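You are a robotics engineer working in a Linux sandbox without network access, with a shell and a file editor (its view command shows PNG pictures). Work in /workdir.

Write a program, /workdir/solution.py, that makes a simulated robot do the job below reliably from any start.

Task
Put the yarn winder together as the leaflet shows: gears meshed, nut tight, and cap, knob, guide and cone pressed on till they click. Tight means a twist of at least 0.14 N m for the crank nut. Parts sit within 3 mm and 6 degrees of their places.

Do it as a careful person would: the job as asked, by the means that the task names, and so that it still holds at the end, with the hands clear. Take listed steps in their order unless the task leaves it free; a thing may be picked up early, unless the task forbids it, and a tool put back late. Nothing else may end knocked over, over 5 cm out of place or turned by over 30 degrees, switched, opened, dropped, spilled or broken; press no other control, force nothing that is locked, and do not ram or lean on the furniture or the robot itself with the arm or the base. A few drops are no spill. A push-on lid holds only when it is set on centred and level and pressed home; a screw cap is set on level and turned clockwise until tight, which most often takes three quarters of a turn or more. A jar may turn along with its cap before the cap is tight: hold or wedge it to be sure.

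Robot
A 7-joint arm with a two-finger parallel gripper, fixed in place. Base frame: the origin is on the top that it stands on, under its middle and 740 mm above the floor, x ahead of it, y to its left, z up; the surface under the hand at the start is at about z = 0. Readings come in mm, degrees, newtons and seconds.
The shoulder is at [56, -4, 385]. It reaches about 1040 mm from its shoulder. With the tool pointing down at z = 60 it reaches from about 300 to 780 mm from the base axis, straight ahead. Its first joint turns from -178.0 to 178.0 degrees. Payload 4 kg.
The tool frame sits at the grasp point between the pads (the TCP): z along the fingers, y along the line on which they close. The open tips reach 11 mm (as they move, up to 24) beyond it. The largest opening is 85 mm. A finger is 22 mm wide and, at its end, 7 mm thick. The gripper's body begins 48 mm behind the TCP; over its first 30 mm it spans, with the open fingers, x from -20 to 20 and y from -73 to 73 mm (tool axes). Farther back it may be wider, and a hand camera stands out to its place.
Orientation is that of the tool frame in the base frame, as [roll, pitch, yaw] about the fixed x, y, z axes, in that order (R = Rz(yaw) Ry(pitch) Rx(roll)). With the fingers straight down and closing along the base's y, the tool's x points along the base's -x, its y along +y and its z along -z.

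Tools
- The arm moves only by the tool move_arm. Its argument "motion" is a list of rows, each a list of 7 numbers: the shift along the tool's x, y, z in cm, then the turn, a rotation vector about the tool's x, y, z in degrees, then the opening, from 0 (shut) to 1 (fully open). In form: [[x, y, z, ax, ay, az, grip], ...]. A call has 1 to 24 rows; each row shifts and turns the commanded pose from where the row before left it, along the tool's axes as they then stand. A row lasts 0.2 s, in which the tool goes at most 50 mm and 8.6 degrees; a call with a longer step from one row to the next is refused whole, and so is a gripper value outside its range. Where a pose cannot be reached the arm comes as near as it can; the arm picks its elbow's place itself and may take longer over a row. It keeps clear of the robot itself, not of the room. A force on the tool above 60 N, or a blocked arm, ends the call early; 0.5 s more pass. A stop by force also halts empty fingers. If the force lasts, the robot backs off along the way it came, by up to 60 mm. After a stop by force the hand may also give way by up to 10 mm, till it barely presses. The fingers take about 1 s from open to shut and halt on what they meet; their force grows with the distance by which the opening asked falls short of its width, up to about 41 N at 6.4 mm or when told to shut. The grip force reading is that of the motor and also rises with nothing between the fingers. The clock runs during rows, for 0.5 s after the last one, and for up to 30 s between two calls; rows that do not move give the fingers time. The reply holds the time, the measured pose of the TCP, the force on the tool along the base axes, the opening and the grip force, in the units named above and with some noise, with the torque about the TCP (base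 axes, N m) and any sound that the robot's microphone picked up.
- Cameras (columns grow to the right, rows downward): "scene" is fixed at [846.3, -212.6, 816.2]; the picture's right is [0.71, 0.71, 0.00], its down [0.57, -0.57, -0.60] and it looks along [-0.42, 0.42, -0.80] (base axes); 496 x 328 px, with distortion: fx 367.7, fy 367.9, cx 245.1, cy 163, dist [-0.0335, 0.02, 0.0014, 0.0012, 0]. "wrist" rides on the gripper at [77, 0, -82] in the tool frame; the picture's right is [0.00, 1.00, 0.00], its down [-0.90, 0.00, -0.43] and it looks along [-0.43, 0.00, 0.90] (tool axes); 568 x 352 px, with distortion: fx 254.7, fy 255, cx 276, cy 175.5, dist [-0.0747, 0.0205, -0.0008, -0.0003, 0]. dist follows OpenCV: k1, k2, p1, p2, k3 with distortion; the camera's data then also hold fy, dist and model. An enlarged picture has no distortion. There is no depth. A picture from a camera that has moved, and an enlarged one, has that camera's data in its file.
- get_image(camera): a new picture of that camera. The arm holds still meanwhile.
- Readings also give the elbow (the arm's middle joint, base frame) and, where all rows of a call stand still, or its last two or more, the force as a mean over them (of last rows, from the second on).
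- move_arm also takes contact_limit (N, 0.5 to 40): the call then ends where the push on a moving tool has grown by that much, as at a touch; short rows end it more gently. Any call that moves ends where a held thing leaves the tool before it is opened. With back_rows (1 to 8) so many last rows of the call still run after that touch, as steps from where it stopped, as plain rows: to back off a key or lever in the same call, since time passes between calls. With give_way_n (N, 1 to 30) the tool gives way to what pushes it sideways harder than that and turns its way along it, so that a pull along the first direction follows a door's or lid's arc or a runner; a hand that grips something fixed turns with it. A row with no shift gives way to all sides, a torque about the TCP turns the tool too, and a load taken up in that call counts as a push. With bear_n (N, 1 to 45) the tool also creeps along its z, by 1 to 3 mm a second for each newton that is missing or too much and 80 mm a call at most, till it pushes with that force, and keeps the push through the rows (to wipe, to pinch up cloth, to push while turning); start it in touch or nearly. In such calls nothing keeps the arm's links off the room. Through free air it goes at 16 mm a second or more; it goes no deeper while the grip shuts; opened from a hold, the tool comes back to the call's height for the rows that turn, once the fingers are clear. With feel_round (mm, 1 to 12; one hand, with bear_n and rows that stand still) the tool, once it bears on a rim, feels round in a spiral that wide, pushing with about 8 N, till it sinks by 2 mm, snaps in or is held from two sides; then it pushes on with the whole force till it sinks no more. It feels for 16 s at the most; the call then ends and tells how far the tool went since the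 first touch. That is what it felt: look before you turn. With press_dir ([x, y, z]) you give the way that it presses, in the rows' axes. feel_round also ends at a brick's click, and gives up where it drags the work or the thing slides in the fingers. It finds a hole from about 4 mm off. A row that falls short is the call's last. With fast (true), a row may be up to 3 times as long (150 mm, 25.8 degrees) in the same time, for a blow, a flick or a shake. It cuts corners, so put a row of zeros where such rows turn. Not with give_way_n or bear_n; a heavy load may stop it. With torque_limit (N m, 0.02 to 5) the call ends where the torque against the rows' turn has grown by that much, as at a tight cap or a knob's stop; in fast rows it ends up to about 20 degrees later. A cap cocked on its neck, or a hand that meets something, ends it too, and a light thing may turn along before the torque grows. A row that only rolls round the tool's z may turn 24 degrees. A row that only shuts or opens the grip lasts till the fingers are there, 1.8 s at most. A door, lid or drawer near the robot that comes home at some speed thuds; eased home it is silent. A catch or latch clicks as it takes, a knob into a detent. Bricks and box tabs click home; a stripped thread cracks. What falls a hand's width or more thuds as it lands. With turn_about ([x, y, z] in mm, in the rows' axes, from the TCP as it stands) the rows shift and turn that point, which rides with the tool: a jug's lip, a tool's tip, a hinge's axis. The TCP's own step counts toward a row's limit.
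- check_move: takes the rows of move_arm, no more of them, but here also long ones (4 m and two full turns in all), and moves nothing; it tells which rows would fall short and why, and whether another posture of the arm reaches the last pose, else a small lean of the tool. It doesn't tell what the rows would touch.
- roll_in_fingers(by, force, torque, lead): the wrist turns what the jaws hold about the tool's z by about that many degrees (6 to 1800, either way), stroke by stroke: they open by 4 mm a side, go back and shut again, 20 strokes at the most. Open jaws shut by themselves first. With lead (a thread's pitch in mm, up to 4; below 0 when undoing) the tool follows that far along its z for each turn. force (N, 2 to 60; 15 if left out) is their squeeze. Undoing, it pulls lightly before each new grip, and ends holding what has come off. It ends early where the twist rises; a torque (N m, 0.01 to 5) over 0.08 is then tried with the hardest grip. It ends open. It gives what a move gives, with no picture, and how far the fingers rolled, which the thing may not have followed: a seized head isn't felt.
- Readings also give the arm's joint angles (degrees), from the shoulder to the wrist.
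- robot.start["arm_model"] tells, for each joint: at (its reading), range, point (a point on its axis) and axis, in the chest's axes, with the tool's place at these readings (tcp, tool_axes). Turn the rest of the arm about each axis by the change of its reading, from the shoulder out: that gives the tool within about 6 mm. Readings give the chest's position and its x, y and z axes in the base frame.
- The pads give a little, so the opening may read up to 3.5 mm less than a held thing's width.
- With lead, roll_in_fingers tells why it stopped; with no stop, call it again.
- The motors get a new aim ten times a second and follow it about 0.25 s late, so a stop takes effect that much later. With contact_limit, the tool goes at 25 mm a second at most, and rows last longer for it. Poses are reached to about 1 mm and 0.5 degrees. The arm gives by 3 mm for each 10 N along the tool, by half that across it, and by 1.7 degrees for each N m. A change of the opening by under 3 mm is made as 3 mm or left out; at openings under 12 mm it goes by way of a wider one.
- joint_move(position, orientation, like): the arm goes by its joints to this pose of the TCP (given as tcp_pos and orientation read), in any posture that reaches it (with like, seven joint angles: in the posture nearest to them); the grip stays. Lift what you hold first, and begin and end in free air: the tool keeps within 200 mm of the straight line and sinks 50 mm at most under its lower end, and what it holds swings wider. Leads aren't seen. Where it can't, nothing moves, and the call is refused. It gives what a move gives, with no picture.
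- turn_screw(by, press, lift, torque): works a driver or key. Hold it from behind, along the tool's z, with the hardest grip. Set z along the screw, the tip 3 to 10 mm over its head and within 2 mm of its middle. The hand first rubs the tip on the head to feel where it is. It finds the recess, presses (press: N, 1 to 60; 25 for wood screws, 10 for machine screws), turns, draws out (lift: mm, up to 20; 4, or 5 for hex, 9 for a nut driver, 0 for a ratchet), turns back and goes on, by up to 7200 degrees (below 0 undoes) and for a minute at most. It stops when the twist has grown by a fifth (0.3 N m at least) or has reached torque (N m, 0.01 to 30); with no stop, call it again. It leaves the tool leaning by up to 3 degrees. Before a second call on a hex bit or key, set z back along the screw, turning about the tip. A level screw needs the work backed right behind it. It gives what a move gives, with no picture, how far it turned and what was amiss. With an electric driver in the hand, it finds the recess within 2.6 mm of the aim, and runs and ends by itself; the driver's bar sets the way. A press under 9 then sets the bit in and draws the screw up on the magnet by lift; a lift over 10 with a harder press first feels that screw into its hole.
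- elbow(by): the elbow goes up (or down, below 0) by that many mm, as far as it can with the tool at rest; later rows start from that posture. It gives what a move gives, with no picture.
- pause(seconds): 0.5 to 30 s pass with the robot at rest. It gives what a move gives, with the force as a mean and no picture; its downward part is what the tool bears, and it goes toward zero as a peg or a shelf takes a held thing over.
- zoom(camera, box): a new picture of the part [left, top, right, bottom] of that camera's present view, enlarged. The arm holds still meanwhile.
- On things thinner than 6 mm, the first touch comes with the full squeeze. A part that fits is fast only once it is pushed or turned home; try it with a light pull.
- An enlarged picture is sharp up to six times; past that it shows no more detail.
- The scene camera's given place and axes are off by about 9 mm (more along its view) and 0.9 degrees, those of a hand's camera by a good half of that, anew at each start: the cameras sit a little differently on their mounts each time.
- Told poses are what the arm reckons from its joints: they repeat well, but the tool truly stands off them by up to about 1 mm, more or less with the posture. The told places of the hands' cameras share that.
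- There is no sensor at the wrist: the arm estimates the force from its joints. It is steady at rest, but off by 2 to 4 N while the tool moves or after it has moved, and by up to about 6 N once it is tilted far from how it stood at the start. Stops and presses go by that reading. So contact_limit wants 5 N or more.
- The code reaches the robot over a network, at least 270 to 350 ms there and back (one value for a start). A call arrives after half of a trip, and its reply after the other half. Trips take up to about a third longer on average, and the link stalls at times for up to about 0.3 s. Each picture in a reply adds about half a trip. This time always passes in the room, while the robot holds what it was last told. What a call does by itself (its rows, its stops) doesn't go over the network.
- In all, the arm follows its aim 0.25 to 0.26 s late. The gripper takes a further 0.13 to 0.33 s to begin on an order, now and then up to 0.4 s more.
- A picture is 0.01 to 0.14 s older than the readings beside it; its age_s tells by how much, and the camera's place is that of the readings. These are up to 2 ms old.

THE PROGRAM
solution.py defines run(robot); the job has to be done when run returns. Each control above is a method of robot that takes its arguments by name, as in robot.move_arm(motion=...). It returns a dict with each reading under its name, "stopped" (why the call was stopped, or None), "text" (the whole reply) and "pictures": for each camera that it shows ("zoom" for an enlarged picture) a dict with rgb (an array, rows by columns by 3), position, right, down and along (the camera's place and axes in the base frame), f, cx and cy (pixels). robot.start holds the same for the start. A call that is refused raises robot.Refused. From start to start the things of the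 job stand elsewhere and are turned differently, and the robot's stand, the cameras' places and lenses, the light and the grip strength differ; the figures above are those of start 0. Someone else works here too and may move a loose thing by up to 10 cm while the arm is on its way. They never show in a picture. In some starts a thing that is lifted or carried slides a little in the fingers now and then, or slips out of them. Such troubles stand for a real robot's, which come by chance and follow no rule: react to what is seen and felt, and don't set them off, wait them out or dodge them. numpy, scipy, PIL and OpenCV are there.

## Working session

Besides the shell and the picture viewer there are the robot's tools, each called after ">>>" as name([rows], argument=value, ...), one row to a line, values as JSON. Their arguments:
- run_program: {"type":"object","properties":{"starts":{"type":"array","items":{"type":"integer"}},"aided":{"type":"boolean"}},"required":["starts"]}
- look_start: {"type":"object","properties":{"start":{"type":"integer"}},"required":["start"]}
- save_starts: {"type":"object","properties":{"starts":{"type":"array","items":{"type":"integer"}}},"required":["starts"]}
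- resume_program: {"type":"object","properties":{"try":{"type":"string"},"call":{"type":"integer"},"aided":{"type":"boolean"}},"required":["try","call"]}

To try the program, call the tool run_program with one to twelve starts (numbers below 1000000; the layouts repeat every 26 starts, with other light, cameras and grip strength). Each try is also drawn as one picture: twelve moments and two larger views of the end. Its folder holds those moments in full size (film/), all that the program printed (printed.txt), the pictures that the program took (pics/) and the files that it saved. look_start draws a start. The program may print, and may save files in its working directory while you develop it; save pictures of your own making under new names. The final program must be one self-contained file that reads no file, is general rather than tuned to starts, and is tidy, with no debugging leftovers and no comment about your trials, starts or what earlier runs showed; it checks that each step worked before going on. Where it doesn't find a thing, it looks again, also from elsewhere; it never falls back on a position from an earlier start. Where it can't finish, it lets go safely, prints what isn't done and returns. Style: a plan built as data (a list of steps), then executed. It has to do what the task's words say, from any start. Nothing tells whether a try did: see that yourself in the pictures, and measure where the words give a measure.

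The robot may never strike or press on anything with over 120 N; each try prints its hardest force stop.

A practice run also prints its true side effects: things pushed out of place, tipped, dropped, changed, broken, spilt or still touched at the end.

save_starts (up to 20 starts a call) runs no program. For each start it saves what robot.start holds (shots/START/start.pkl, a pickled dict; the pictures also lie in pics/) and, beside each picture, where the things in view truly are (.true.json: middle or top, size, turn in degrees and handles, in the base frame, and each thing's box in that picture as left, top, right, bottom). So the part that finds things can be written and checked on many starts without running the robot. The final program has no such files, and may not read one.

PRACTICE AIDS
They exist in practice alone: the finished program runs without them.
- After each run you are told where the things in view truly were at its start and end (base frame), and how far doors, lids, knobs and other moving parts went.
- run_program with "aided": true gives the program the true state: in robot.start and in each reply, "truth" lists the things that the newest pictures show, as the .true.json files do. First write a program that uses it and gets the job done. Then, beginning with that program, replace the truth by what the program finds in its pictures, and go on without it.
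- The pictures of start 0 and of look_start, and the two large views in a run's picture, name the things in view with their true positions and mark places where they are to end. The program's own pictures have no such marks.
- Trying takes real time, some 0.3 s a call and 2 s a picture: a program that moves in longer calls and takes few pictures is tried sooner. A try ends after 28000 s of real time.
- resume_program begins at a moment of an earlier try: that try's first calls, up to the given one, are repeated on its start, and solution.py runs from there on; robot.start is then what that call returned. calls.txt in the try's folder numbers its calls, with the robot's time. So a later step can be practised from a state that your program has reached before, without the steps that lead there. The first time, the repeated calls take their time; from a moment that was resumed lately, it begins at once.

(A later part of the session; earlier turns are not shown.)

```bash
cd /workdir; cat src/40_world.py
```

```text
# --------------------------------------------------------------------------------------- things

@dataclass(frozen=True, eq=False)
class Grip:
    """The round stretch of a part that the pads may close on, and its length if it can be held by its ends.

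    `tilts` are those of its axis at which the part may be let go; from some it tips into a rest by itself.
    """
    width: float
    low: float
    high: float
    tilts: tuple = (0,)
    ends: float = 0.0
    axis: np.ndarray = field(default_factory=frame)


@dataclass(frozen=True, eq=False)
class Rest:
    """A way to lie: the tilts of the thing's axis, its rolls about that, and how many headings tell it apart."""
    tilts: tuple = (0,)
    headings: int = 1
    rolls: tuple = (0,)
    floor: float = 0.0
    slack: tuple = (10, 10, 0.5, 0.3, 0.3, 10)


@dataclass(frozen=True, eq=False)
class Thing:
    """Its first rest is the one that it comes in. `settle` decides what its outline leaves open.

    `face` points to the side from which it is best seen; a fit has to score `sure` to count.
    """
    name: str
    shape: Shape
    colour: Colour
    rests: tuple = ()
    grip: Grip = None
    settle: callable = None
    face: tuple = (0, 0, 0)
    sure: float = 0.3

    def laid(self, axes, floor=0.0):
        """The pose with these axes that has its middle over the origin and its foot on `floor`."""
        middle = axes @ self.shape.middle
        return frame((-middle[0], -middle[1], floor - (self.shape.cloud @ axes[2]).min()), axes)

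    def end_for_end(self, pose):
        return pose @ frame(2 * self.shape.middle, turn(180, 0, 0))

    @functools.cache
    def resting(self, rest):
        axis = self.grip.axis[:3, :3] if self.grip else np.eye(3)
        return np.array([self.laid(pointing(yaw, tilt) @ turn(0, 0, roll) @ axis.T, rest.floor)
                         for tilt in rest.tilts for yaw in np.arange(0, 360, 360 / rest.headings)
                         for roll in rest.rolls])


def find_pin(view, pose, blockers):
    """The crank gear's pose, turned so that its pin is where the view shows bare metal of its shape."""
    poses = np.array([spun(pose, angle) for angle in range(0, 360, 2)])
    points = carry_each(poses @ CRANK_PIN, np.outer((4, 8, 12, 16), UP))
    metal = sample(cv2.GaussianBlur(view.likeness(GREY), (0, 0), 1.5 / view.grain(pose[:3, 3])), view.project(points))
    pose = poses[(metal * view.shows(points.reshape(-1, 3), blockers).reshape(metal.shape)).sum(1).argmax()]
    slack = (2, 2, 0.5, 0.2, 0.2, 1)
    found = max((fit(PIN, spun(pose, angle) @ CRANK_PIN, [view], slack, blockers, reaches=(2, 1, 0.6))
                 for angle in range(-12, 13, 4)), key=lambda find: find.support)
    return spun(pose, heading(carry(inverse(pose), found.pose[:3, 3])))


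def find_eye(view, pose, blockers):
    """The guide's pose, turned so that its eye is as a closer picture from the same place shows it.

    The glints on the wire allow several fits, so they are averaged by their support.
    """
    view, slack = view.camera.close(carry(pose, EYE_SHAPE.middle), 30), (1.5, 1.5, 1, 0.3, 0.3, 8)
    finds = [fit(EYE, spun(pose, angle), [view], slack, blockers, pose[:3, :3], reaches=(2, 1, 0.6, 0.6))
             for angle in range(0, 360, 12)]
    facing = sum(find.pose[:3, 0] * math.exp(find.support / 2) for find in finds)
    return spun(pose, heading(facing @ pose[:3, :3]))


def find_bore(view, pose, blockers):
    """The knob's pose, end for end if need be: its groove is nearer to the end with the bore."""
    rim = circle(48)
    rim = rim[rim @ unit(carry(inverse(pose), view.eye[:3, 3]) * (1, 1, 0)) > 0.7] * 8.45
    heights = np.arange(10, 30.1, 0.2)
    light = sample(view.logs.mean(2), view.project(carry(pose, rim + UP * heights[:, None, None]))).mean(1)
    groove = heights[(ndimage.median_filter(light, 21) - light).argmax()]
    return pose if groove < 20 else KNOB.end_for_end(pose)


def find_hub(view, pose, blockers):
    """The cone's pose, rolled about its barrel so that its slanting hub is where the view shows it.

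    Its distance is then sought afresh, as the outline tells little about that.
    """
    poses = [spun(pose @ BARREL, angle) @ inverse(BARREL) for angle in range(0, 360, 12)]
    flange = [CONE_SHAPE.solids[0].moved(pose), *blockers]
    pose = max(poses, key=lambda rolled: fit(HUB, rolled, [view], (1,) * 6, flange, reaches=(1.2,)).support)
    ray = unit(carry(pose, CONE_SHAPE.middle) - view.eye[:3, 3])
    return max((fit(CONE, shifted(pose, ray * depth), [view], ANY_WAY, blockers, reaches=(2, 1, 0.6, 0.6))
                for depth in range(-8, 13, 4)), key=lambda find: find.support).pose


def lying(tilt, roll=0):
    return Rest((tilt,), 36, (roll,), slack=(10, 10, 0.5, 1, 1, 10))


ANY_WAY = (10, 10, 6, 10, 10, 10)
UPRIGHT, UPSIDE_DOWN, PROPPED = Rest(), Rest((180,)), Rest((15,), 8, floor=2, slack=ANY_WAY)

BASE = Thing('base', BASE_SHAPE, CREAM, (Rest(headings=72, slack=(10, 10, 8, 0.5, 0.5, 10)),))
LEAFLET = Thing('leaflet', LEAFLET_SHAPE, WHITE)
BLOCK = Thing('peg block', BLOCK_SHAPE, WOOD, (Rest(headings=48),), sure=0.6)
PIN = Thing('crank pin', PIN_SHAPE, GREY)
EYE = Thing('eye of the guide', EYE_SHAPE, SHINY)
HUB = Thing('hub of the cone', Shape(CONE_SHAPE.forms[1:], CONE_SHAPE.solids[3:]), WHITE)
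SMALL_GEAR = Thing('small gear', SMALL_GEAR_SHAPE, WHITE, (UPRIGHT, lying(108)), Grip(19, 18, 40, (0, 108)))
IDLER = Thing('idler gear', IDLER_SHAPE, YELLOW, (UPRIGHT, PROPPED), Grip(19, 12.5, 24))
CRANK_GEAR = Thing('crank gear', CRANK_GEAR_SHAPE, RED, (UPRIGHT, PROPPED), Grip(21.6, 12.5, 24), find_pin)
NUT = Thing('crank nut', NUT_SHAPE, BLACK, (UPRIGHT, lying(90), UPSIDE_DOWN),
            Grip(26, 2.5, 15, (0, 20, 90, 106), 15), sure=0.4)
CAP = Thing('axle cap', CAP_SHAPE, BLUE, (UPRIGHT, lying(90), UPSIDE_DOWN),
            Grip(18, 2.2, 13, (0, 20, 90, 110), 15), sure=0.4)
KNOB = Thing('crank knob', KNOB_SHAPE, WOOD, (lying(90), UPRIGHT), Grip(17, 10, 37, (0, 90), 40), find_bore, sure=0.45)
GUIDE = Thing('yarn guide', GUIDE_SHAPE, BLACK, (Rest(floor=4, slack=(10, 10, 0.5, 1, 1, 10)), lying(90, 90)),
              Grip(16, 23, 49, (90,)), find_eye, face=(0, -1, 0))
CONE = Thing('winding cone', CONE_SHAPE, WHITE, (Rest((107, 92, 77), 24, (0, 90, 180, 270), slack=ANY_WAY),),
             Grip(35, 8, 80, (107,), axis=BARREL), find_hub, face=(0, 0, -1), sure=0.38)
LOOSE = (BLOCK, CONE, CRANK_GEAR, IDLER, SMALL_GEAR, GUIDE, NUT, KNOB, CAP)


# ---------------------------------------------------------------------------------------- world

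CORNER, EXTENT = np.array([-400.0, -1120.0]), np.array([1680, 2240])
COARSE, FINE = 8, 2
BARE, TALL = -99.0, 900.0
WALL_DEPTH, ELBOW_BERTH = 110, 100


def grid(cell, corner=CORNER, extent=EXTENT):
    """The middles of the cells of a grid on the table, as an array of points by x and y."""
    xs, ys = (start + np.arange(cell / 2, size, cell) for start, size in zip(corner, extent))
    return np.stack(np.broadcast_arrays(xs[:, None], ys, 0.0), -1)


class Room:
    """The height of all that is in the hand's way over each spot of the table, and poses that led to setbacks.

    What may be tall over a wide area counts as a wall, which the elbow has to keep off as well.
    """

    def __init__(self, unknown, clouds, snags):
        self.snags = snags
        split = np.ones((COARSE // FINE,) * 2, np.float32)
        walls = ndimage.distance_transform_edt(unknown == TALL, COARSE) > WALL_DEPTH
        self.wall_distance = np.kron(ndimage.distance_transform_edt(~walls, COARSE) - WALL_DEPTH, split)
        self.heights = np.kron(unknown, split)
        for cloud in clouds:
            np.maximum.at(self.heights, self.cells(cloud), cloud[:, 2])
        self.grown = {}

    def cells(self, points):
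        return tuple(np.clip(((points[..., i] - CORNER[i]) / FINE).astype(int), 0, self.heights.shape[i] - 1)
                     for i in (0, 1))

    def clears(self, poses, cloud, aside, above):
        """For each pose of the tool, whether its cloud keeps these distances beside and above everything."""
        if aside not in self.grown:
            cells = round(aside / FINE)
            square = cv2.dilate(self.heights, np.ones((2 * (cells // 2) + 1,) * 2, np.uint8))
            cross = cv2.getStructuringElement(cv2.MORPH_CROSS, (3, 3))
            self.grown[aside] = np.maximum(cv2.dilate(square, cross, iterations=cells - cells // 2), 0)
        points = carry_each(np.float32(poses), np.float32(cloud))
        return (points[..., 2] > self.grown[aside][self.cells(points)] + above).all(1)

    def cramp(self, poses):
        """For each pose of the tool, the cost of the elbow coming close to a wall."""
        return 5 * np.maximum(ELBOW_BERTH - self.wall_distance[self.cells(elbows_for(poses))], 0)

    def space(self, points, height=0):
        """How far each point on the table is from the nearest thing over this height."""
        taken = cv2.dilate(self.heights, np.ones((3, 3), np.uint8)) > height
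        return cv2.distanceTransform(np.uint8(~taken), cv2.DIST_L2, 5)[self.cells(points)] * FINE


class World:
    """What the pictures have shown: where the known things are, and how tall the rest may be."""

    def __init__(self, camera):
        self.camera = camera
        self.poses = {}
        self.doubted = set(LOOSE)
        self.fallen = set()
        self.decoys = []
        self.snags = []
        self.views = []
        self.last_known = {}
        self.fixed = {BASE, LEAFLET}
        self.ground = grid(COARSE)
        self.unknown = np.full(self.ground.shape[:2], TALL, np.float32)

    def solids(self, *without):
        return [solid.moved(pose) for thing, pose in self.poses.items() if thing not in without
                for solid in thing.shape.solids]

    def blockers(self, *without):
        """What is known to stand in the way of a look."""
        return [DECK, *self.solids(*without, *self.doubted)]

    def middle(self, thing):
        return carry(self.poses[thing], thing.shape.middle)

    def room(self, *without):
        out = self.ground - SHOULDER
        radius, ahead = np.hypot(out[..., 0], out[..., 1]), out[..., 0] > 0.25 * np.abs(out[..., 1])
        unknown = np.where(radius < np.where(ahead, 490, 230), np.minimum(self.unknown, 300), self.unknown)
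        unknown[DECK.distance(self.ground + UP * DECK.pose[2, 3]) < 12] = BARE
        if LEAFLET in self.poses:
            unknown[LEAFLET_SHAPE.solids[1].moved(self.poses[LEAFLET]).distance(self.ground) < 14] = BARE
        clouds = [carry(pose, thing.shape.cloud) for thing, pose in self.poses.items() if thing not in without]
        if DECK not in without:
            clouds.append(DECK.surface(6))
        return Room(unknown, [PILLARS.cloud, *clouds], self.snags)

    def carve(self, view):
        """Lowers the unknown to the steep lines of sight that end on the table or on a known thing."""
        free = cv2.morphologyEx(np.uint8(view.likeness(TABLE) > 0.5), cv2.MORPH_CLOSE, np.ones((3, 3), np.uint8))
        _, labels, stats, _ = cv2.connectedComponentsWithStats(free)
        free = (labels > 0) & (stats[labels, cv2.CC_STAT_AREA] > 1500)
        free = (free | view.cover(self.solids(LEAFLET, *self.doubted), 4)) & ~view.cover(view.hand, 3)
        steep = np.linalg.norm(self.ground - view.eye[:3, 3], axis=-1) < 2 * view.eye[2, 3]
        for level in range(0, 450, 15):
            higher = steep & (self.unknown > level)
            columns, rows = np.round(np.clip(view.project(self.ground[higher] + UP * level), -1, 9999)).astype(int).T
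            seen = (columns >= 0) & (rows >= 0) & (columns < view.size[1]) & (rows < view.size[0])
            seen[seen] = free[rows[seen], columns[seen]]
            self.unknown[higher] = np.where(seen, level or BARE, self.unknown[higher])

    def map_out(self, base):
        """Starts afresh from this pose of the base and the views taken so far."""
        self.poses = {BASE: frame(base[:3, 3] * (1, 1, 0), turn(0, 0, heading(base[:3, 0])))}
        self.unknown[:] = TALL
        for view in self.views:
            self.carve(view)
        self.place_leaflet()

    def place_leaflet(self):
        """Finds the leaflet by its lower edge: a line of its length that faces the base, with table in front."""
        along = np.arange(-200, 201, 10)
        marks = [(x, y, -1) for x in along for y in (10, 26)] + [(x, y, 1) for x in along for y in (-10, -22)]
        marks = np.array(marks + [(x, y, 3) for x in (-238, -224, 224, 238) for y in (-10, 0, 10)], float)
        bare = np.float32(self.unknown < 0) * 2 - 1
        best = 0.45
        for yaw in range(-24, 25, 2):
            axes = spun(self.poses[BASE], yaw)[:3, :3]
            feet = carry(self.poses[BASE], grid(6, (-150, 50), (300, 300)).reshape(-1, 3))
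            cells = (feet[:, None, :2] + marks[:, :2] @ axes[:2, :2].T - CORNER) / COARSE - 0.5
            scores = sample(bare, cells[..., ::-1]) @ marks[:, 2] / np.abs(marks[:, 2]).sum()
            if scores.max() > best:
                best, self.poses[LEAFLET] = scores.max(), frame(feet[scores.argmax()] * (1, 1, 0), axes)

    def evidence(self, view, thing):
        """For each pixel: 1 where it may show the thing, below 0 where it shows something else."""
        like = view.likeness(thing.colour)
        evidence = like - (1 - like) * (0.3 + 0.7 * view.likeness(TABLE))
        shades = (CREAM, WHITE) if thing.colour in (CREAM, WHITE) else (thing.colour,)
        unlike = [other for other in self.poses if other is not LEAFLET and other.colour not in shades]
        evidence[view.cover(view.hand + self.solids(thing, *unlike, *self.doubted), 2)] = -0.1
        return evidence

    def sightings(self, view, thing):
        """Places where the view shows a patch of the thing's colour and size on the table."""
        bulk = thing.shape.bulk[0].moved(thing.resting(thing.rests[0])[0])
        size = np.sqrt(np.sort(bulk.half)[1:].prod())
        centre = self.poses.get(BASE, frame(view.eye[:3, 3]))[:2, 3]
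        points = grid(max(2.5, size / 4), centre - 620, (1240, 1240)) + UP * bulk.pose[2, 3]
        pixels, spread = view.project(points), size / max(2.5, size / 4)
        like = sample(np.maximum(self.evidence(view, thing), 0), pixels)
        table = cv2.GaussianBlur(sample(view.likeness(TABLE), pixels), (0, 0), 1.6 * spread)
        near, round_about = (cv2.GaussianBlur(like, (0, 0), k * spread) for k in (0.55, 1.6))
        promise = (near - round_about) * np.minimum(table * 4, 1) * (PILLARS.solids[0].distance(points) > 20)
        peaks = (promise > 0.15) & (promise == ndimage.maximum_filter(promise, int(3 * spread)))
        peaks[peaks] = ~DECK.hides(points[peaks], view.eye[:3, 3])
        far = np.linalg.norm(points[peaks][:, :2] - centre, axis=1) / 480
        return list(points[peaks][np.argsort(-promise[peaks] / (1 + far ** 6))])

    def floor_under(self, view, thing, point):
        """The height of the surface that a fallen thing lies on, if the view shows it at the point."""
        tops = [0.0]
        for other in (self.fixed | {BLOCK}) & set(self.poses) - {LEAFLET}:
            bulk = other.shape.bulk[0].moved(self.poses[other])
            top = bulk.corners[:, 2].max()
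            if bulk.distance(view.at_height(view.project(point), top + 10) - UP * 11) < 0:
                tops.append(top)
        return max(tops) if thing in self.fallen else 0.0

    def holders(self, thing):
        """The poses in which the thing may stand in a holder."""
        return [self.poses[BLOCK] @ hole for hole in BLOCK_HOLES] if thing is GUIDE and BLOCK in self.poses else []

    def guesses(self, view, thing, point):
        """Poses, each with its slack, that may explain the thing's colour near the point."""
        if thing in self.poses and length(self.middle(thing) - point) < 25:
            yield self.poses[thing], (3, 3, 0.5, 1, 1, 3)
            if thing in self.fallen and UPSIDE_DOWN in thing.rests:
                yield thing.end_for_end(self.poses[thing]), (3, 3, 0.5, 1, 1, 3)
        if self.holders(thing):
            yield from ((pose, (2, 2, 0.5, 1, 1, 3)) for pose in self.holders(thing)
                        if length(pose[:2, 3] - point[:2]) < 40)
            if thing not in self.fallen:
                return
        evidence = self.evidence(view, thing)
        for rest in thing.rests if thing in self.fallen else thing.rests[:1]:
            poses = thing.resting(rest).copy()
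            poses[:, 2, 3] += self.floor_under(view, thing, point)
            poses[:, :2, 3] += view.at_height(view.project(point), carry(poses[0], thing.shape.middle)[2])[:2]
            tried, matches = [], match_silhouettes(view, evidence, thing.shape, poses)
            for pose, fill in matches:
                axis = (pose @ thing.grip.axis)[:3, 2] if thing.grip else pose[:3, 0]
                is_new = all(angle_between(axis, other) > 12 for other in tried)
                if is_new and len(tried) < 6 and fill > max(0.1, 0.7 * matches[0][1]):
                    tried.append(axis)
                    yield pose, rest.slack

    def recognise(self, view, thing, point):
        """The find that best explains what the view shows near the point."""
        blockers = self.blockers(thing)

        def best_fit(guesses):
            reaches = np.geomspace(max(2.0, thing.shape.radius / 10), 0.6, 5)
            return max(((fit(thing, pose, [view], slack, blockers, reaches=reaches), slack) for pose, slack in guesses),
                       key=lambda pair: pair[0].support, default=(Find(), None))

        best, slack = best_fit(self.guesses(view, thing, point))
        if 0 < best.score < thing.sure + 0.15 and (thing.shape.radius < 45 or thing is BASE):
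            steps = [0 * UP, *circle(6) * 3.5, *circle(9) * 7.5]
            spins = (-5, 0, 5) if thing is BASE else (0,)
            best, _ = best_fit((shifted(spun(best.pose, spin), step), slack) for step in steps for spin in spins)
        if thing in self.fallen and best.score > 0:
            leaning = fit(thing, best.pose, [view], ANY_WAY, blockers)
            best, slack = (leaning, ANY_WAY) if leaning.beats(best) else (best, slack)
        if thing.settle and best.score > thing.sure / 2:
            best = fit(thing, thing.settle(view, best.pose, blockers), [view], slack, blockers, reaches=(2, 1, 0.6))
        return best

    def portrait(self, thing, point):
        return self.camera.close(point, 1.25 * thing.shape.radius + 12)

    def examine(self, thing, point):
        """Takes a close picture at the point and tells whether the thing is there; notes its pose."""
        find = self.recognise(self.portrait(thing, point), thing, point)
        if find.score > thing.sure:
            self.poses[thing], self.last_known[thing] = find.pose, carry(find.pose, thing.shape.middle)
            self.doubted.discard(thing)
        else:
            self.decoys.append((thing, point))
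        return find.score > thing.sure

    def measure(self, thing, pose, slack):
        """Takes a close picture of the thing and fits it."""
        view = self.portrait(thing, carry(pose, thing.shape.middle))
        return fit(thing, pose, [view], slack, self.blockers(thing))

    def resettle(self, thing):
        """Sees how a thing that sits on its post is turned by now."""
        view = self.portrait(thing, self.middle(thing))
        self.poses[thing] = thing.settle(view, self.poses[thing], self.solids(thing))

    def lose(self, thing, pose):
        """Notes that the thing has fallen somewhere near the pose."""
        self.doubted.add(thing)
        self.fallen.add(thing)
        self.last_known[thing] = pose[:3, 3] * (1, 1, 0)

    def promising(self, thing, points):
        """The points, with those last at which the thing was sought in vain."""
        return sorted(points, key=lambda point: sum(sought is thing and length(point - decoy) < 25
                                                    for sought, decoy in self.decoys))

    def leads(self, thing):
        """Places about which to look for the thing, the likeliest first."""
        if thing in self.last_known:
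            yield from [self.last_known[thing]] * 2
        elif self.holders(thing):
            yield from [self.middle(BLOCK)] * 2
        else:
            seen = [self.sightings(view, thing)[:2] for view in self.views]
            yield from self.promising(thing, [point for points in itertools.zip_longest(*seen)
                                              for point in points if point is not None])[:3]
        yield from self.middle(BASE) + np.vstack([np.zeros(3), circle(8) * 300])

    def nearest_part(self, part, reach):
        """The loose part that lies closest to this one, if any is within the reach."""
        cloud = carry(self.poses[part], part.shape.cloud)
        gaps = {other: min(solid.moved(self.poses[other]).distance(cloud).min() for solid in other.shape.solids)
                for other in self.poses if other.grip and other not in (part, *self.fixed)}
        return min((other for other in gaps if gaps[other] < reach), key=gaps.get, default=None)

    def has_left(self, view, thing):
        """Whether the view shows bare table where the thing was."""
        bulk = thing.shape.bulk[0]
        points = carry(self.poses[thing] @ bulk.pose, circle(8) * bulk.half * 0.5)
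        points = points[view.shows(points, self.solids(thing), 8)]
        bare = view.likeness(TABLE) - view.likeness(thing.colour)
        return len(points) > 4 and np.median(sample(bare, view.project(points)[None])) > 0.5

    def glance(self):
        """Takes a wide picture, notices what has moved, and seeks all that is in doubt."""
        view = self.camera.wide()
        self.doubted |= {thing for thing in self.poses if thing not in self.fixed and self.has_left(view, thing)}
        if GUIDE in self.doubted - self.fallen:
            self.doubted.add(BLOCK)
        for thing in LOOSE:
            if thing in self.doubted:
                points = [carry(pose, thing.shape.middle) for pose in self.holders(thing)]
                if thing in self.fallen or not points:
                    points += self.sightings(view, thing)
                points = [point for point in points if view.shows(point[None], border=12)[0]
                          and angle_between(view.eye[:3, 3] - point, UP) < 55]
                any(self.examine(thing, point) for point in self.promising(thing, points)[:2])
        self.carve(view)
```

```bash
cd /workdir; cat src/70_job.py
```

```text
# ------------------------------------------------------------------------------------------ job

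SPINS = np.arange(0, 360, 15)
NUT_PITCH, SNUG_TWIST, TIGHT_TWIST = 1.0, 0.2, 0.28
HARDEST_PUSH = 36
TOLERANCE = 3
ATTEMPTS = 6
EASY, HOPELESS = 80, 1000


@dataclass(frozen=True, eq=False)
class Seat:
    """Where a part ends on its host, and how far above that it meets its post.

    `slants` bounds the hand's slant from the part's axis; `wishes` prices the part's SPINS.
    """
    part: Thing
    host: Thing
    place: np.ndarray
    entry: float
    slants: tuple = (0, 0)
    wishes: np.ndarray = field(default_factory=lambda: np.zeros(len(SPINS)))


class Job:
    """The steps of the job. Each checks its result and raises a Setback if that is amiss."""

    def __init__(self, robot):
        self.hand = Hand(robot)
        self.arm, self.camera, self.world = self.hand.arm, self.hand.camera, self.hand.world
        self.setbacks = 0

    @property
    def variation(self):
        """An angle by which to look from elsewhere after a setback."""
        return (0, 20, -20)[self.setbacks % 3]

    def survey(self):
        """Looks over the whole table from high up and finds the base."""
        arm, world = self.arm, self.world
        foot = SHOULDER * (1, 1, 0)
        out = (arm.pose[:3, 3] - foot) * (1, 1, 0)
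        high = shifted(arm.aim, UP * max(0, 400 - arm.aim[2, 3]))
        arm.opening = 0.0
        arm.go(high, shifted(high, -unit(out) * max(0, length(out) - 430)))
        spin, side = math.copysign(160, arm.joints[6]), math.copysign(1, out[1])
        views = []
        for bearing in side * (np.array([50, 0, -50]) + self.variation):
            lookout = frame(foot + turn(0, 0, bearing) @ (370, 0, 500), turn(0, 0, bearing + spin) @ DOWN)
            self.hand.swing(joints_for(lookout)[0])
            views.append(self.camera.wide())
        world.views += views
        self.camera.balance(views)
        find = max((world.recognise(view, BASE, point) for view in views for point in world.sightings(view, BASE)[:2]),
                   key=lambda find: find.score, default=Find())
        if find.score < 0.38 - 0.03 * self.setbacks:
            raise Setback('the base is nowhere to be seen')
        world.map_out(find.pose)

    def calibrate(self):
        """Measures the base from three sides, and with that how the camera truly sits on the hand."""
        world, camera, sides = self.world, self.camera, []
        for spin in np.array([110, 0, -110]) * math.copysign(1, self.arm.joints[6]) + self.variation:
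            def wish(backs, joints):
                return np.abs(joints[:, 6] - spin) + 60 * np.abs(backs[:, 2] - 0.85)

            self.hand.look_at(world.middle(BASE), 270, wish, BASE)
            world.views.append(camera.wide())
            find = world.recognise(world.views[-1], BASE, world.middle(BASE))
            if find.score > BASE.sure / 2:
                views = [camera.close(carry(find.pose, (x, 0, 25)), 60) for x in (-95, -10, 75)]
                find = fit(BASE, find.pose, views, (10, 10, 10, 1, 1, 3), reaches=(3, 2, 1, 0.6, 0.6))
                if find.score > BASE.sure:
                    sides.append((views, find.pose))
        if len(sides) < 3:
            raise Setback('the base could not be measured from all sides')
        for _ in range(3):
            base, misfit = camera.calibrate([(views[1], pose) for views, pose in sides], LANDMARKS)
            sides = [(views, fit(BASE, base, views, (1.5, 1.5, 1.5, 0.2, 0.2, 0.3), reaches=(2, 1, 0.6, 0.6)).pose)
                     for views, _ in sides]
        if misfit > 1:
            camera.error = frame()
            raise Setback('the views of the base disagree')
        world.map_out(base)

    def find_parts(self):
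        """Finds every part, so that the hand can keep clear of them all."""
        self.world.glance()
        if GUIDE in self.world.doubted:
            with contextlib.suppress(Setback):
                self.hand.seek(BLOCK)
        for thing in LOOSE:
            if thing.grip:
                self.hand.seek(thing)

    def clear_base(self, *spared):
        """Sets aside the parts that lie on the base or against it, as far as they can be taken."""
        world = self.world
        for part in LOOSE:
            if part.grip and part in world.poses and part not in (*world.fixed, *spared):
                feet = carry(inverse(world.poses[BASE]) @ world.poses[part], part.shape.cloud) * (1, 1, 0)
                if PLATE.distance(feet).min() < 8:
                    self.hand.set_aside(part)

    def home(self, seat):
        return self.world.poses[seat.host] @ seat.place

    def seating(self, seat, pose, room):
        """The best transfer of the part from the pose to its seat, or None."""
        targets = np.array([spun(self.home(seat), spin) for spin in SPINS])
        holds = picks(seat.part, pose, side_holds(seat.part, seat.slants), room, self.arm.joints, 300)
        return transfer(seat.part, pose, holds, targets, seat.wishes, room)

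    def prospect(self, seat, pose, room):
        """The cost of seating the part from the pose. If that cannot be done, it is a help that it can be stood up."""
        plan = self.seating(seat, pose, room)
        if plan:
            return plan.cost
        holds = picks(seat.part, pose, side_holds(seat.part, (0, 54)), room, self.arm.joints, 1)
        return HOPELESS + holds.costs.min(initial=HOPELESS)

    def detour(self, seat, pose, room):
        """The transfer that lays the part where its prospect is best, and that prospect."""
        best, least = None, math.inf
        for plan in itertools.islice(layings(seat.part, pose, room, self.arm.joints), 12):
            cost = self.prospect(seat, plan.target, room)
            if cost < least:
                best, least = plan, cost
            if least < EASY:
                break
        return best, least

    def choose_transfer(self, seat):
        """Plans how to bring the part to its seat; first moves it, or what hems it in, if that helps."""
        hand, world, part = self.hand, self.world, seat.part
        for attempt in range(5):
            hand.inspect(part)
            pose, room = world.poses[part], world.room(part)
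            plan = self.seating(seat, pose, room)
            if plan and (attempt or plan.cost < EASY):
                return plan
            detour, onward = self.detour(seat, pose, room)
            if plan and plan.cost < onward + 25:
                return plan
            if detour:
                hand.lay(detour)
            elif not hand.draw_out(part):
                neighbour = world.nearest_part(part, 60 + 40 * self.setbacks)
                if attempt and neighbour:
                    hand.set_aside(neighbour)
        raise Setback(f'there is no way to take the {part.name}')

    def height(self, seat):
        """How far the load is above its seat."""
        return self.hand.load_pose[2, 3] - self.home(seat)[2, 3]

    def thread(self, seat, target):
        """Lowers the load on to its post, feeling for the hole if need be. Gives the force read in free air."""
        hand, arm = self.hand, self.arm
        for search in (4, 8):
            hand.hover(target, seat.entry + 7)
            idle = arm.force
            arm.feel(shifted(target, -UP * 1.5) @ hand.load.hold, 8)
            hand.check_way(False)
            if self.height(seat) > seat.entry - 4:
                arm.creep([], 10, idle, feel_round=search)
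                hand.check_way(False)
            if self.height(seat) < seat.entry - 4:
                return idle
            hand.lift(HOVER)
        raise Setback(f'the {seat.part.name} does not go on to its post')

    def misturn(self, seat, pose):
        """The angle by which a part in this pose is turned from how its seat lies."""
        return heading(self.home(seat)[:3, :3].T @ pose[:3, 0])

    def perch(self, seat):
        """The pose of the part on its seat, turned as it is now."""
        return spun(self.home(seat), self.misturn(seat, self.world.poses[seat.part]))

    def height_seen(self, seat):
        """How far above its seat the camera shows the part on its post; infinite if it is not there."""
        world, part, pose = self.world, seat.part, self.perch(seat)
        view = world.portrait(part, carry(pose, part.shape.middle))
        find = max((fit(part, shifted(pose, UP * rise), [view], (0.5, 0.5, 4, 0.5, 0.5, 4), world.solids(part))
                    for rise in np.arange(0, seat.entry, 6)), key=lambda find: find.support)
        return find.pose[2, 3] - pose[2, 3] if find.score > part.sure / 2 else math.inf

    def check_seated(self, seat):
        """Checks by sight, if need be from a second side, that the part is on its seat."""
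        world, part = self.world, seat.part
        seen = self.height_seen(seat)
        if abs(seen) > TOLERANCE:
            self.hand.look_anew(part, world.middle(part), NEAR)
            seen = self.height_seen(seat)
        world.poses[part] = self.perch(seat)
        if seen == math.inf:
            world.lose(part, world.poses[part])
            raise Setback(f'the {part.name} is not on its post')
        if abs(seen) > TOLERANCE:
            world.poses[part] = shifted(world.poses[part], UP * seen)
            raise Setback(f'the {part.name} is {seen:.0f} mm off its seat')

    def release(self, seat, idle):
        self.hand.let_go(idle)
        self.check_seated(seat)

    def mesh(self, seat, idle):
        """Turns a gear to and fro under a light push until its teeth drop between those of its neighbour."""
        hand, arm = self.hand, self.arm
        for angle in (8, -16, 20, -24, 28, -32):
            if self.height(seat) < 1.5:
                break
            gear = arm.aim @ inverse(hand.load.hold)
            arm.creep([pose @ hand.load.hold for pose in line(gear, spun(gear, angle), swing=2)], 6, idle)
            hand.check_way(False)
            arm.feel(shifted(arm.aim, -UP * (self.height(seat) + 1.5)), 8)
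        if self.height(seat) > 6:
            hand.lift(seat.entry)
            raise Setback(f'the {seat.part.name} does not mesh')
        self.release(seat, idle)

    def press(self, seat, idle):
        """Presses harder and harder until the part clicks, and lets go."""
        for _ in range(20):
            push = (self.arm.force - idle)[2]
            if self.arm.clicks or push > HARDEST_PUSH or self.height(seat) < -8:
                break
            self.arm.bear(push + 12, idle)
        if not self.arm.clicks:
            self.hand.lift(seat.entry + HOVER)
            raise Setback(f'the {seat.part.name} does not click')
        self.hand.let_go(idle)

    def turn_in_place(self, seat, holds):
        """Grasps the part on its seat and turns it towards how the seat lies. Gives the force read before that."""
        hand, arm, world, part = self.hand, self.arm, self.world, seat.part
        pose = world.poses[part] = self.perch(seat)
        room = world.room(part)
        plan = swivel(part, pose, -self.misturn(seat, pose), picks(part, pose, holds, room, arm.joints, 30), room)
        hand.grasp(plan)
        idle = arm.force
        arm.follow([stage @ inverse(pose) @ arm.aim for stage in line(pose, plan.target, swing=5)])
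        hand.check_way(False)
        return idle

    def align(self, seat, idle):
        """Lets go of the guide to see how it faces, turns it as in the leaflet, and presses it in.

        Large turns are made from above, by its eye.
        """
        hand, world, part = self.hand, self.world, seat.part
        is_askew = self.setbacks < 3
        for turns in range(4):
            if not is_askew or self.arm.clicks or self.height(seat) > TOLERANCE:
                break
            hand.let_go(idle)
            world.poses[part] = self.perch(seat)
            hand.look_anew(part, world.middle(part), NEAR)
            world.examine(part, world.middle(part))
            is_askew = turns < 3 and abs(self.misturn(seat, world.poses[part])) > 8
            idle = self.turn_in_place(seat, EYE_HOLDS if is_askew else side_holds(part, seat.slants))
        self.press(seat, idle)

    def mount(self, seat, fasten):
        """Takes the part, lowers it on to its post, and leaves the rest to `fasten`."""
        hand, world = self.hand, self.world
        self.clear_base(seat.part)
        if seat.host is not BASE:
            hand.look_anew(seat.host, world.middle(seat.host), NEAR)
            world.resettle(seat.host)
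        plan = self.choose_transfer(seat)
        hand.take(plan)
        self.arm.clicks = 0
        fasten(self, seat, self.thread(seat, plan.target))
        world.fixed.add(seat.part)

    def tighten(self, seat):
        """Runs the nut down until it is snug, nips it tight, and checks by sight that it is down."""
        hand, arm, world = self.hand, self.arm, self.world
        width = NUT.grip.width
        poses = np.array([frame(UP * (6 + fingertip(width)), turn(0, 0, spin) @ DOWN) for spin in SPINS])
        nut, room = world.poses[NUT], world.room(NUT)
        costs = sum(crowding(spun(nut @ poses, stroke), width + PLAY, room) for stroke in (45, 90, 135))
        costs = costs + 0.2 * np.abs(joints_for(nut @ poses)[:, 6] - 90)
        holds = picks(NUT, nut, Holds(width, poses, costs), room, arm.joints, 1)
        if not len(holds.poses):
            raise Setback('the nut cannot be reached from above')
        hand.approach(NUT, width, holds.poses[0])
        for _ in range(6):
            is_tight = arm.screw(900, SNUG_TWIST, NUT_PITCH)
            if 'stopped' in arm.text:
                break
        if is_tight:
            arm.screw(30, TIGHT_TWIST, NUT_PITCH)
        arm.jaws(width + PLAY)
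        hand.withdraw()
        self.check_seated(seat)
        if not is_tight:
            raise Setback('the nut is not tight')

    def stand_clear(self):
        """Leaves what may still be in the fingers, and draws the hand well back from the winder."""
        for leave in (self.hand.park_load, self.hand.lower_load):
            with contextlib.suppress(Setback):
                if self.hand.load:
                    leave()
        with contextlib.suppress(Setback):
            if BASE in self.world.poses:
                self.hand.look_anew(BASE, self.world.middle(BASE), 380)

    def attempt(self, step):
        """Does the step, again and again if it meets setbacks. Tells whether it is done."""
        self.setbacks = 0
        while self.setbacks < ATTEMPTS:
            try:
                if self.hand.load:
                    self.hand.park_load()
                step.action(self, *step.arguments)
                return True
            except Setback as setback:
                print(f'{step.title}: {setback}')
                self.world.snags.append(self.hand.goal)
                self.setbacks += 1
        return False


@dataclass(frozen=True)
class Step:
    title: str
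    action: callable
    arguments: tuple = ()


def raised(pose, height):
    return pose @ frame(UP * height)


SMALL_GEAR_SEAT = Seat(SMALL_GEAR, BASE, raised(SPINDLE, 18), entry=32, slants=(0, 72))
IDLER_SEAT = Seat(IDLER, BASE, raised(AXLE, 18), entry=34.5)
CRANK_GEAR_SEAT = Seat(CRANK_GEAR, BASE, raised(CRANK, 18), entry=38, wishes=0.2 * np.abs(wrapped(SPINS + 45)))
NUT_START = Seat(NUT, BASE, raised(CRANK, 48.7), entry=7.3, slants=(0, 45))
NUT_SEAT = Seat(NUT, BASE, raised(CRANK, 42.3), entry=13.7)
CAP_SEAT = Seat(CAP, BASE, raised(AXLE, 43.2), entry=9.3, slants=(0, 45))
KNOB_SEAT = Seat(KNOB, CRANK_GEAR, CRANK_PIN, entry=16, slants=(0, 72))
GUIDE_SEAT = Seat(GUIDE, BASE, raised(SOCKET, 16.7), entry=19.3, slants=(54, 80),
                  wishes=np.where(SPINS, 0.1 * np.abs(wrapped(SPINS)), -50))
CONE_SEAT = Seat(CONE, BASE, raised(SPINDLE, 58), entry=14, slants=(0, 90))

PLAN = [
    Step('survey the table', Job.survey),
    Step('calibrate the camera', Job.calibrate),
    Step('find the parts', Job.find_parts),
    Step('put on the small gear', Job.mount, (SMALL_GEAR_SEAT, Job.mesh)),
    Step('mesh the idler gear', Job.mount, (IDLER_SEAT, Job.mesh)),
    Step('mesh the crank gear', Job.mount, (CRANK_GEAR_SEAT, Job.mesh)),
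    Step('put on the nut', Job.mount, (NUT_START, Job.release)),
    Step('tighten the nut', Job.tighten, (NUT_SEAT,)),
    Step('press on the cap', Job.mount, (CAP_SEAT, Job.press)),
    Step('press on the knob', Job.mount, (KNOB_SEAT, Job.press)),
    Step('press in the guide', Job.mount, (GUIDE_SEAT, Job.align)),
    Step('press on the cone', Job.mount, (CONE_SEAT, Job.press)),
]


def run(robot):
    job = Job(robot)
    for done, step in enumerate(PLAN):
        if not job.attempt(step):
            print('Not done:', ', '.join(step.title for step in PLAN[done:]))
            break
    job.stand_clear()
```

```bash
cd /workdir; cat src/60_hand.py; cat dev/wrap.py
```

```text
# ----------------------------------------------------------------------------------------- hand

HOVER = 16.0
NEAR = 230.0


class Hand:
    """Moves about the room, looks at things, and takes and leaves parts."""

    def __init__(self, robot):
        self.arm = Arm(robot)
        self.camera = Camera(self.arm)
        self.world = World(self.camera)
        self.load = None
        self.goal = self.arm.pose
        self.trail = []
        self.rays = {}

    @property
    def load_pose(self):
        return self.arm.pose @ inverse(self.load.hold)

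    def swing(self, joints, piece=50):
        """Goes by the joints, in pieces that keep the tool near a straight line."""
        start = self.arm.joints
        count = math.ceil(np.abs((joints - start) * (1, 1, 1, 1, 1, 1, 0.35)).max() / piece)
        for between in np.linspace(start, joints, count + 1)[1:]:
            try:
                stopped = self.arm.swing(poses_at(between)[0], between)
            except Setback:
                stopped = self.swing(between, piece / 3) if piece > 10 else self.arm.go(poses_at(between)[0])
            self.check_way(stopped)

    def check_way(self, stopped):
        if self.load and (self.arm.gap < self.load.width / 2 or 'left the tool' in self.arm.text):
            part, self.load = self.load.part, None
            self.world.lose(part, self.arm.pose)
            raise Setback(f'the {part.name} slipped out of the fingers')
        if stopped:
            raise Setback('the hand met something on its way')

    def travel(self, goal, opening=0.0):
        """Goes to the pose by a way that is clear for the hand and its load."""
        arm, room, cloud = self.arm, self.world.room(), np.vstack(hand_clouds(45))
        if self.load:
            cloud = np.vstack([cloud, carry(inverse(self.load.hold), self.load.part.shape.cloud)])
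        self.goal = goal
        (first, last), berths = zip(*(way_out(pose, cloud, room) for pose in (arm.pose, goal)))
        if first[2, 3] > arm.pose[2, 3]:
            self.check_way(arm.go(first))
        for joints in route(np.array([arm.joints, joints_for(last)[0]]), berths, self.trail[-12:], cloud, room):
            self.trail.append(arm.joints)
            self.swing(joints)
        arm.opening = opening
        self.check_way(arm.go(goal))

    def look_at(self, point, distance, wish, *subjects):
        self.travel(viewpoint(point, distance, wish, self.camera, self.arm.joints, self.world.room(),
                              self.world.blockers(*subjects)))

    def look_anew(self, thing, point, distance):
        """Looks at the point from a slant and a side that suit the thing and have not just been used for it."""
        used = self.rays.setdefault(thing, [])
        face = self.world.poses[thing][:3, :3] @ thing.face if thing in self.world.poses else np.zeros(3)

        def wish(backs, joints):
            slant = np.degrees(np.arccos(np.clip(backs[:, 2], -1, 1)))
            return 0.6 * np.abs(slant - 30) - 40 * backs @ face + sum(35 * (backs @ ray > 0.85) for ray in used[-3:])

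        self.look_at(point, distance, wish, thing)
        used.append(unit((self.arm.pose @ self.camera.place)[:3, 3] - point))

    def seek(self, thing):
        """Looks from one place after another until the thing is found."""
        for looks, point in enumerate(self.world.leads(thing)):
            if thing not in self.world.doubted:
                break
            if looks == 3 and thing.grip:
                self.world.fallen.add(thing)
            with contextlib.suppress(Setback):
                self.look_anew(thing, point, 340)
                self.world.glance()
        if thing in self.world.doubted:
            raise Setback(f'the {thing.name} is nowhere to be seen')

    def inspect(self, thing):
        """Measures where the thing lies, from close by."""
        for _ in range(3):
            self.seek(thing)
            middle = self.world.middle(thing)
            self.look_anew(thing, middle, NEAR)
            self.world.doubted.add(thing)
            self.world.examine(thing, middle)
            self.world.glance()
            if thing not in self.world.doubted and length(self.world.middle(thing) - middle) < 40:
                return
        raise Setback(f'the {thing.name} cannot be made out')

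    def approach(self, part, width, hold):
        """Brings the open fingers about the part, following it if it lies a little otherwise."""
        arm, world = self.arm, self.world
        self.travel(world.poses[part] @ hold @ frame(-UP * STANDOFF), width + PLAY)
        find = world.measure(part, world.poses[part], (2, 2, 0.5, 1.5, 1.5, 3))
        if find.score < part.sure / 2 or length(carry(find.pose, part.shape.middle) - world.middle(part)) > 3.5:
            raise Setback(f'the {part.name} is not where it was seen')
        world.poses[part] = find.pose
        grasp = find.pose @ hold
        if arm.go(grasp @ frame(-UP * 40)) or arm.feel(grasp, 9, 5):
            self.withdraw()
            raise Setback(f'the fingers met something beside the {part.name}')

    def grasp(self, plan):
        arm, part = self.arm, plan.part
        self.approach(part, plan.width, plan.hold)
        arm.jaws(0)
        if not 0.8 * plan.width - 1 < arm.gap < 1.1 * plan.width + 2:
            arm.jaws(plan.width + PLAY)
            self.withdraw()
            raise Setback(f'the fingers did not close on the {part.name}')
        pose = self.world.poses.pop(part)
        self.load = replace(plan, hold=inverse(pose) @ arm.pose, source=pose)

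    def take(self, plan):
        self.grasp(plan)
        self.lift(24)

    def lift(self, height):
        self.check_way(self.arm.slide(UP * height, 8, rest=0))

    def hover(self, target, height):
        """Brings the load to this height over the target."""
        self.travel(shifted(target, UP * (height + 8)) @ self.load.hold)
        self.check_way(self.arm.go(shifted(target, UP * height) @ self.load.hold))

    def let_go(self, idle):
        """Eases off, opens the fingers and draws them back."""
        self.arm.bear(1, idle)
        load, self.world.poses[self.load.part], self.load = self.load, self.load_pose, None
        self.arm.jaws(load.width + PLAY)
        self.withdraw()

    def withdraw(self):
        self.arm.slide(-self.arm.aim[:3, 2] * STANDOFF, 11)

    def lower_load(self):
        """Lowers the load until it touches, and leaves it there."""
        part, idle = self.load.part, self.arm.force
        drop = carry(self.load_pose, part.shape.cloud)[:, 2].min() + 8
        self.arm.feel(shifted(self.arm.aim, -UP * drop), 6)
        self.check_way(False)
        self.let_go(idle)
        self.world.fallen.add(part)

    def put_down(self, target):
        self.hover(target, HOVER)
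        self.lower_load()

    def park_load(self):
        """Leaves the load on free table, or else where it came from."""
        load, room = self.load, self.world.room()
        plan = transfer(load.part, self.load_pose, Holds(load.width, load.hold[None], np.zeros(1)),
                        *parking(load.part, self.arm.pose[:3, 3], room), room)
        self.put_down(plan.target if plan else load.source)

    def lay(self, plan):
        self.take(plan)
        self.put_down(plan.target)

    def draw_out(self, part):
        """Slides the part into the open if it lies at the edge of the stand's deck. Tells whether it did."""
        world, pose = self.world, self.world.poses[part]
        if DECK.distance(world.middle(part)) > 80:
            return False
        for distance in (90, 60, 30):
            plan = drawing_out(part, pose, distance, world.room(part), world.room(part, DECK))
            if plan:
                self.grasp(plan)
                self.check_way(self.arm.slide((plan.target - pose)[:3, 3] + UP * 8, 8))
                self.lower_load()
                return True
        return False

    def set_aside(self, part):
        """Moves the part to where it is out of the way. Tells whether that can be done."""
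        self.inspect(part)
        plan = next(layings(part, self.world.poses[part], self.world.room(part), self.arm.joints), None)
        if plan:
            self.lay(plan)
        return plan is not None


# ---- dev wrapper: logging only
import pickle, time, traceback
np.set_printoptions(suppress=True, linewidth=200, precision=1)
_S = dict(t=0.0, n=0, truth={}, calls=[], fits=[], cpu=time.process_time())
_KNOWN = ('time_s', 'tcp_pos', 'orientation', 'force:', 'torque', 'finger_gap', 'grip_force', 'joint angles', 'elbow', 'joints allow', 'chest', 'mean')
import builtins
_LINES = []
def _log(*a):
    _LINES.append(' '.join([f"[{_S['t']:6.1f} #{_S['n']}]", *map(str, a)]))
def print(*a):
    _log('PRINT', *a); builtins.print(f"[{_S['t']:.0f}]", *[str(x)[-200:] for x in a])
def _wrap(cls, name, before=None, after=None):
    old = getattr(cls, name)
    def new(self, *a, **k):
        if before: before(self, *a, **k)
        r = old(self, *a, **k)
        if after: after(self, r, *a, **k)
        return r
    setattr(cls, name, new)
def _call(self, r, control, **k):
    _S['n'] += 1
    _S['t'] = r.get('time_s', _S['t'])
    for t in r.get('truth', None) or []: _S['truth'][t['name']] = t
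    _S['calls'].append((control, k, {a: b for a, b in r.items()}))
    if control != 'zoom':
        extra = [l[:110] for l in r['text'].split('\n') if not l.startswith(_KNOWN)]
        opts = {a: b for a, b in k.items() if a not in ('motion', 'position', 'orientation', 'like', 'press_dir')}
        _log('   ', control[:5], len(k.get('motion', [])), opts or '', self.pose[:3, 3], f'tilt {angle_between(self.pose[:3, 2], -UP):.0f}', 'F', self.force, 'g', self.gap,
             self.joints.round().astype(int) if control[0] == 'j' else '', extra or '')
_wrap(Arm, 'call', after=_call)
_old_call = Arm.call
def _call2(self, control, **k):
    try: return _old_call(self, control, **k)
    except Setback as e:
        _S['calls'].append((control, k, str(e))); _log('REFUSED', e); raise
Arm.call = _call2
def _desc(thing, find):
    if find.pose is None: return 'none'
    m = carry(find.pose, thing.shape.middle); t = _S['truth'].get(thing.name)
    return f"s={find.score:.2f} sup={find.support:.0f} at {m} tilt {angle_between(find.pose[:3, 2], UP):.1f} " + (f"err {m - t['centre']} ttilt {t['tilt']}" if t else '')
def _rec(self, r, view, thing, point):
    _log('recognise', thing.name, np.array(point), _desc(thing, r)); _S['fits'].append((view.n, thing.name, r.pose, r.score, view.camera.error))
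_wrap(World, 'recognise', after=_rec)
def _mea(self, r, thing, pose, slack):
    d = carry(r.pose, thing.shape.middle) - carry(pose, thing.shape.middle)
    _log('measure', thing.name, _desc(thing, r), 'moved', d.round(2).tolist(), turn_of(r.pose[:3, :3] @ pose[:3, :3].T))
    _S['fits'].append((_S['n'], thing.name, r.pose, r.score, self.camera.error))
_wrap(World, 'measure', after=_mea)
_wrap(Camera, 'take', after=lambda s, v, c: setattr(v, 'n', _S['n']))
_wrap(Camera, 'calibrate', after=lambda s, r, m, k: _log('calib', s.error[:3, 3], turn_of(s.error[:3, :3]).round(2).tolist(), 'base', r[0][:3, 3], round(heading(r[0][:3, 0]), 2), round(r[1], 2)))
_wrap(Hand, 'take', before=lambda s, p: _log('TAKE', p.part.name, f'cost {p.cost:.0f} width {p.width} tilts {angle_between((s.world.poses[p.part] @ p.hold)[:3, 2], -UP):.0f} {angle_between((p.target @ p.hold)[:3, 2], -UP):.0f} to', p.target[:3, 3], 'hold', p.hold[:3, 3]))
_wrap(Hand, 'inspect', before=lambda s, t: _log('inspect', t.name))
_wrap(Hand, 'look_anew', before=lambda s, t, p, d: _log('look for', t.name, p, d))
_wrap(Hand, 'let_go', before=lambda s, i: _log('let go at', s.load_pose[:3, 3], 'in base', carry(inverse(s.world.poses[BASE]), s.load_pose[:3, 3])))
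_wrap(Job, 'height_seen', after=lambda s, r, seat: _log('SEEN', seat.part.name, round(r, 1), _S['truth'].get(seat.part.name, {}).get('centre')))
_wrap(Job, 'thread', after=lambda s, r, seat, t: _log('threaded', round(s.height(seat), 1), 'off', (s.hand.load_pose - t)[:2, 3]))
_wrap(Job, 'attempt', before=lambda s, st: _log('=====', st.title, f"cpu {time.process_time() - _S['cpu']:.0f}"))
_BY = {t.name: t for t in (*LOOSE, BASE, LEAFLET)}
_S['ckpt'] = []
def _ckpt(job, step):
    w = job.world; nm = lambda c: [t.name for t in c]
    _S['ckpt'].append(dict(title=step.title, call=_S['n'], poses={t.name: p.copy() for t, p in w.poses.items()}, unknown=w.unknown.astype(np.float16), doubted=nm(w.doubted), fallen=nm(w.fallen), fixed=nm(w.fixed),
        last={t.name: p for t, p in w.last_known.items()}, error=job.camera.error, grey=job.camera.grey, opening=job.arm.opening, aim=job.arm.aim,
        cam={k: getattr(job.camera, k) for k in ('place', 'lens', 'distortion', 'size')}, readings={k: v for k, v in _S.get('last', {}).items() if k != 'pictures'}))
_wrap(Job, 'attempt', before=_ckpt)
_LIMIT, _STEP_LIMIT = 1400, 330
def _guard(self, control, **k):
    if _S['t'] - _S.setdefault('t_step', 0) > _STEP_LIMIT or _S['t'] > _LIMIT: raise RuntimeError('dev time limit')
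_wrap(Arm, 'call', before=_guard)
_wrap(Job, 'attempt', before=lambda s, st: _S.update(t_step=_S['t'] or _S['start'].get('time_s', 0)))
def _keep(self, r): _S['last'] = r
_wrap(Arm, 'note', before=_keep)
def _restore(robot, C):
    global PLAN
    def cam_init(self, arm):
        self.arm = arm; self.error = C['error']; self.grey = C['grey']; self.__dict__.update(C['cam'])
    Camera.__init__ = cam_init
    old_arm = Arm.__init__
    def arm_init(self, robot):
        self.robot = robot; self.clicks = 0; self.note(C['readings']); self.opening = C['opening']; self.aim = C.get('aim', self.pose)
    Arm.__init__ = arm_init
    def job_init(job, r, robot):
        w = job.world; w.poses = {_BY[n]: p for n, p in C['poses'].items()}; w.unknown = C['unknown'].astype(np.float32)
        for k in ('doubted', 'fallen', 'fixed'): setattr(w, k, {_BY[n] for n in C[k]})
        w.last_known = {_BY[n]: p for n, p in C['last'].items()}
    _wrap(Job, '__init__', after=job_init)
    PLAN = PLAN[[s.title for s in PLAN].index(C['title']):]
    _S['n'] = C['call']
_RESUME = None
_STOP = None
_run = run
def run(robot):
    _S['start'] = dict(robot.start)
    global PLAN
    if _RESUME:
        import base64, zlib
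        _restore(robot, pickle.loads(zlib.decompress(base64.b64decode(_RESUME))))
    if _STOP: PLAN = PLAN[:[_STOP in s.title for s in PLAN].index(True) + 1]
    try: _run(robot)
    except Exception: print(traceback.format_exc())
    _log('END', f"cpu {time.process_time() - _S['cpu']:.0f}")
    builtins.print('END', round(_S['t']))
    open('log.txt', 'w').write('\n'.join(_LINES) + '\n')
    pickle.dump(_S, open('log.pkl', 'wb'))
```

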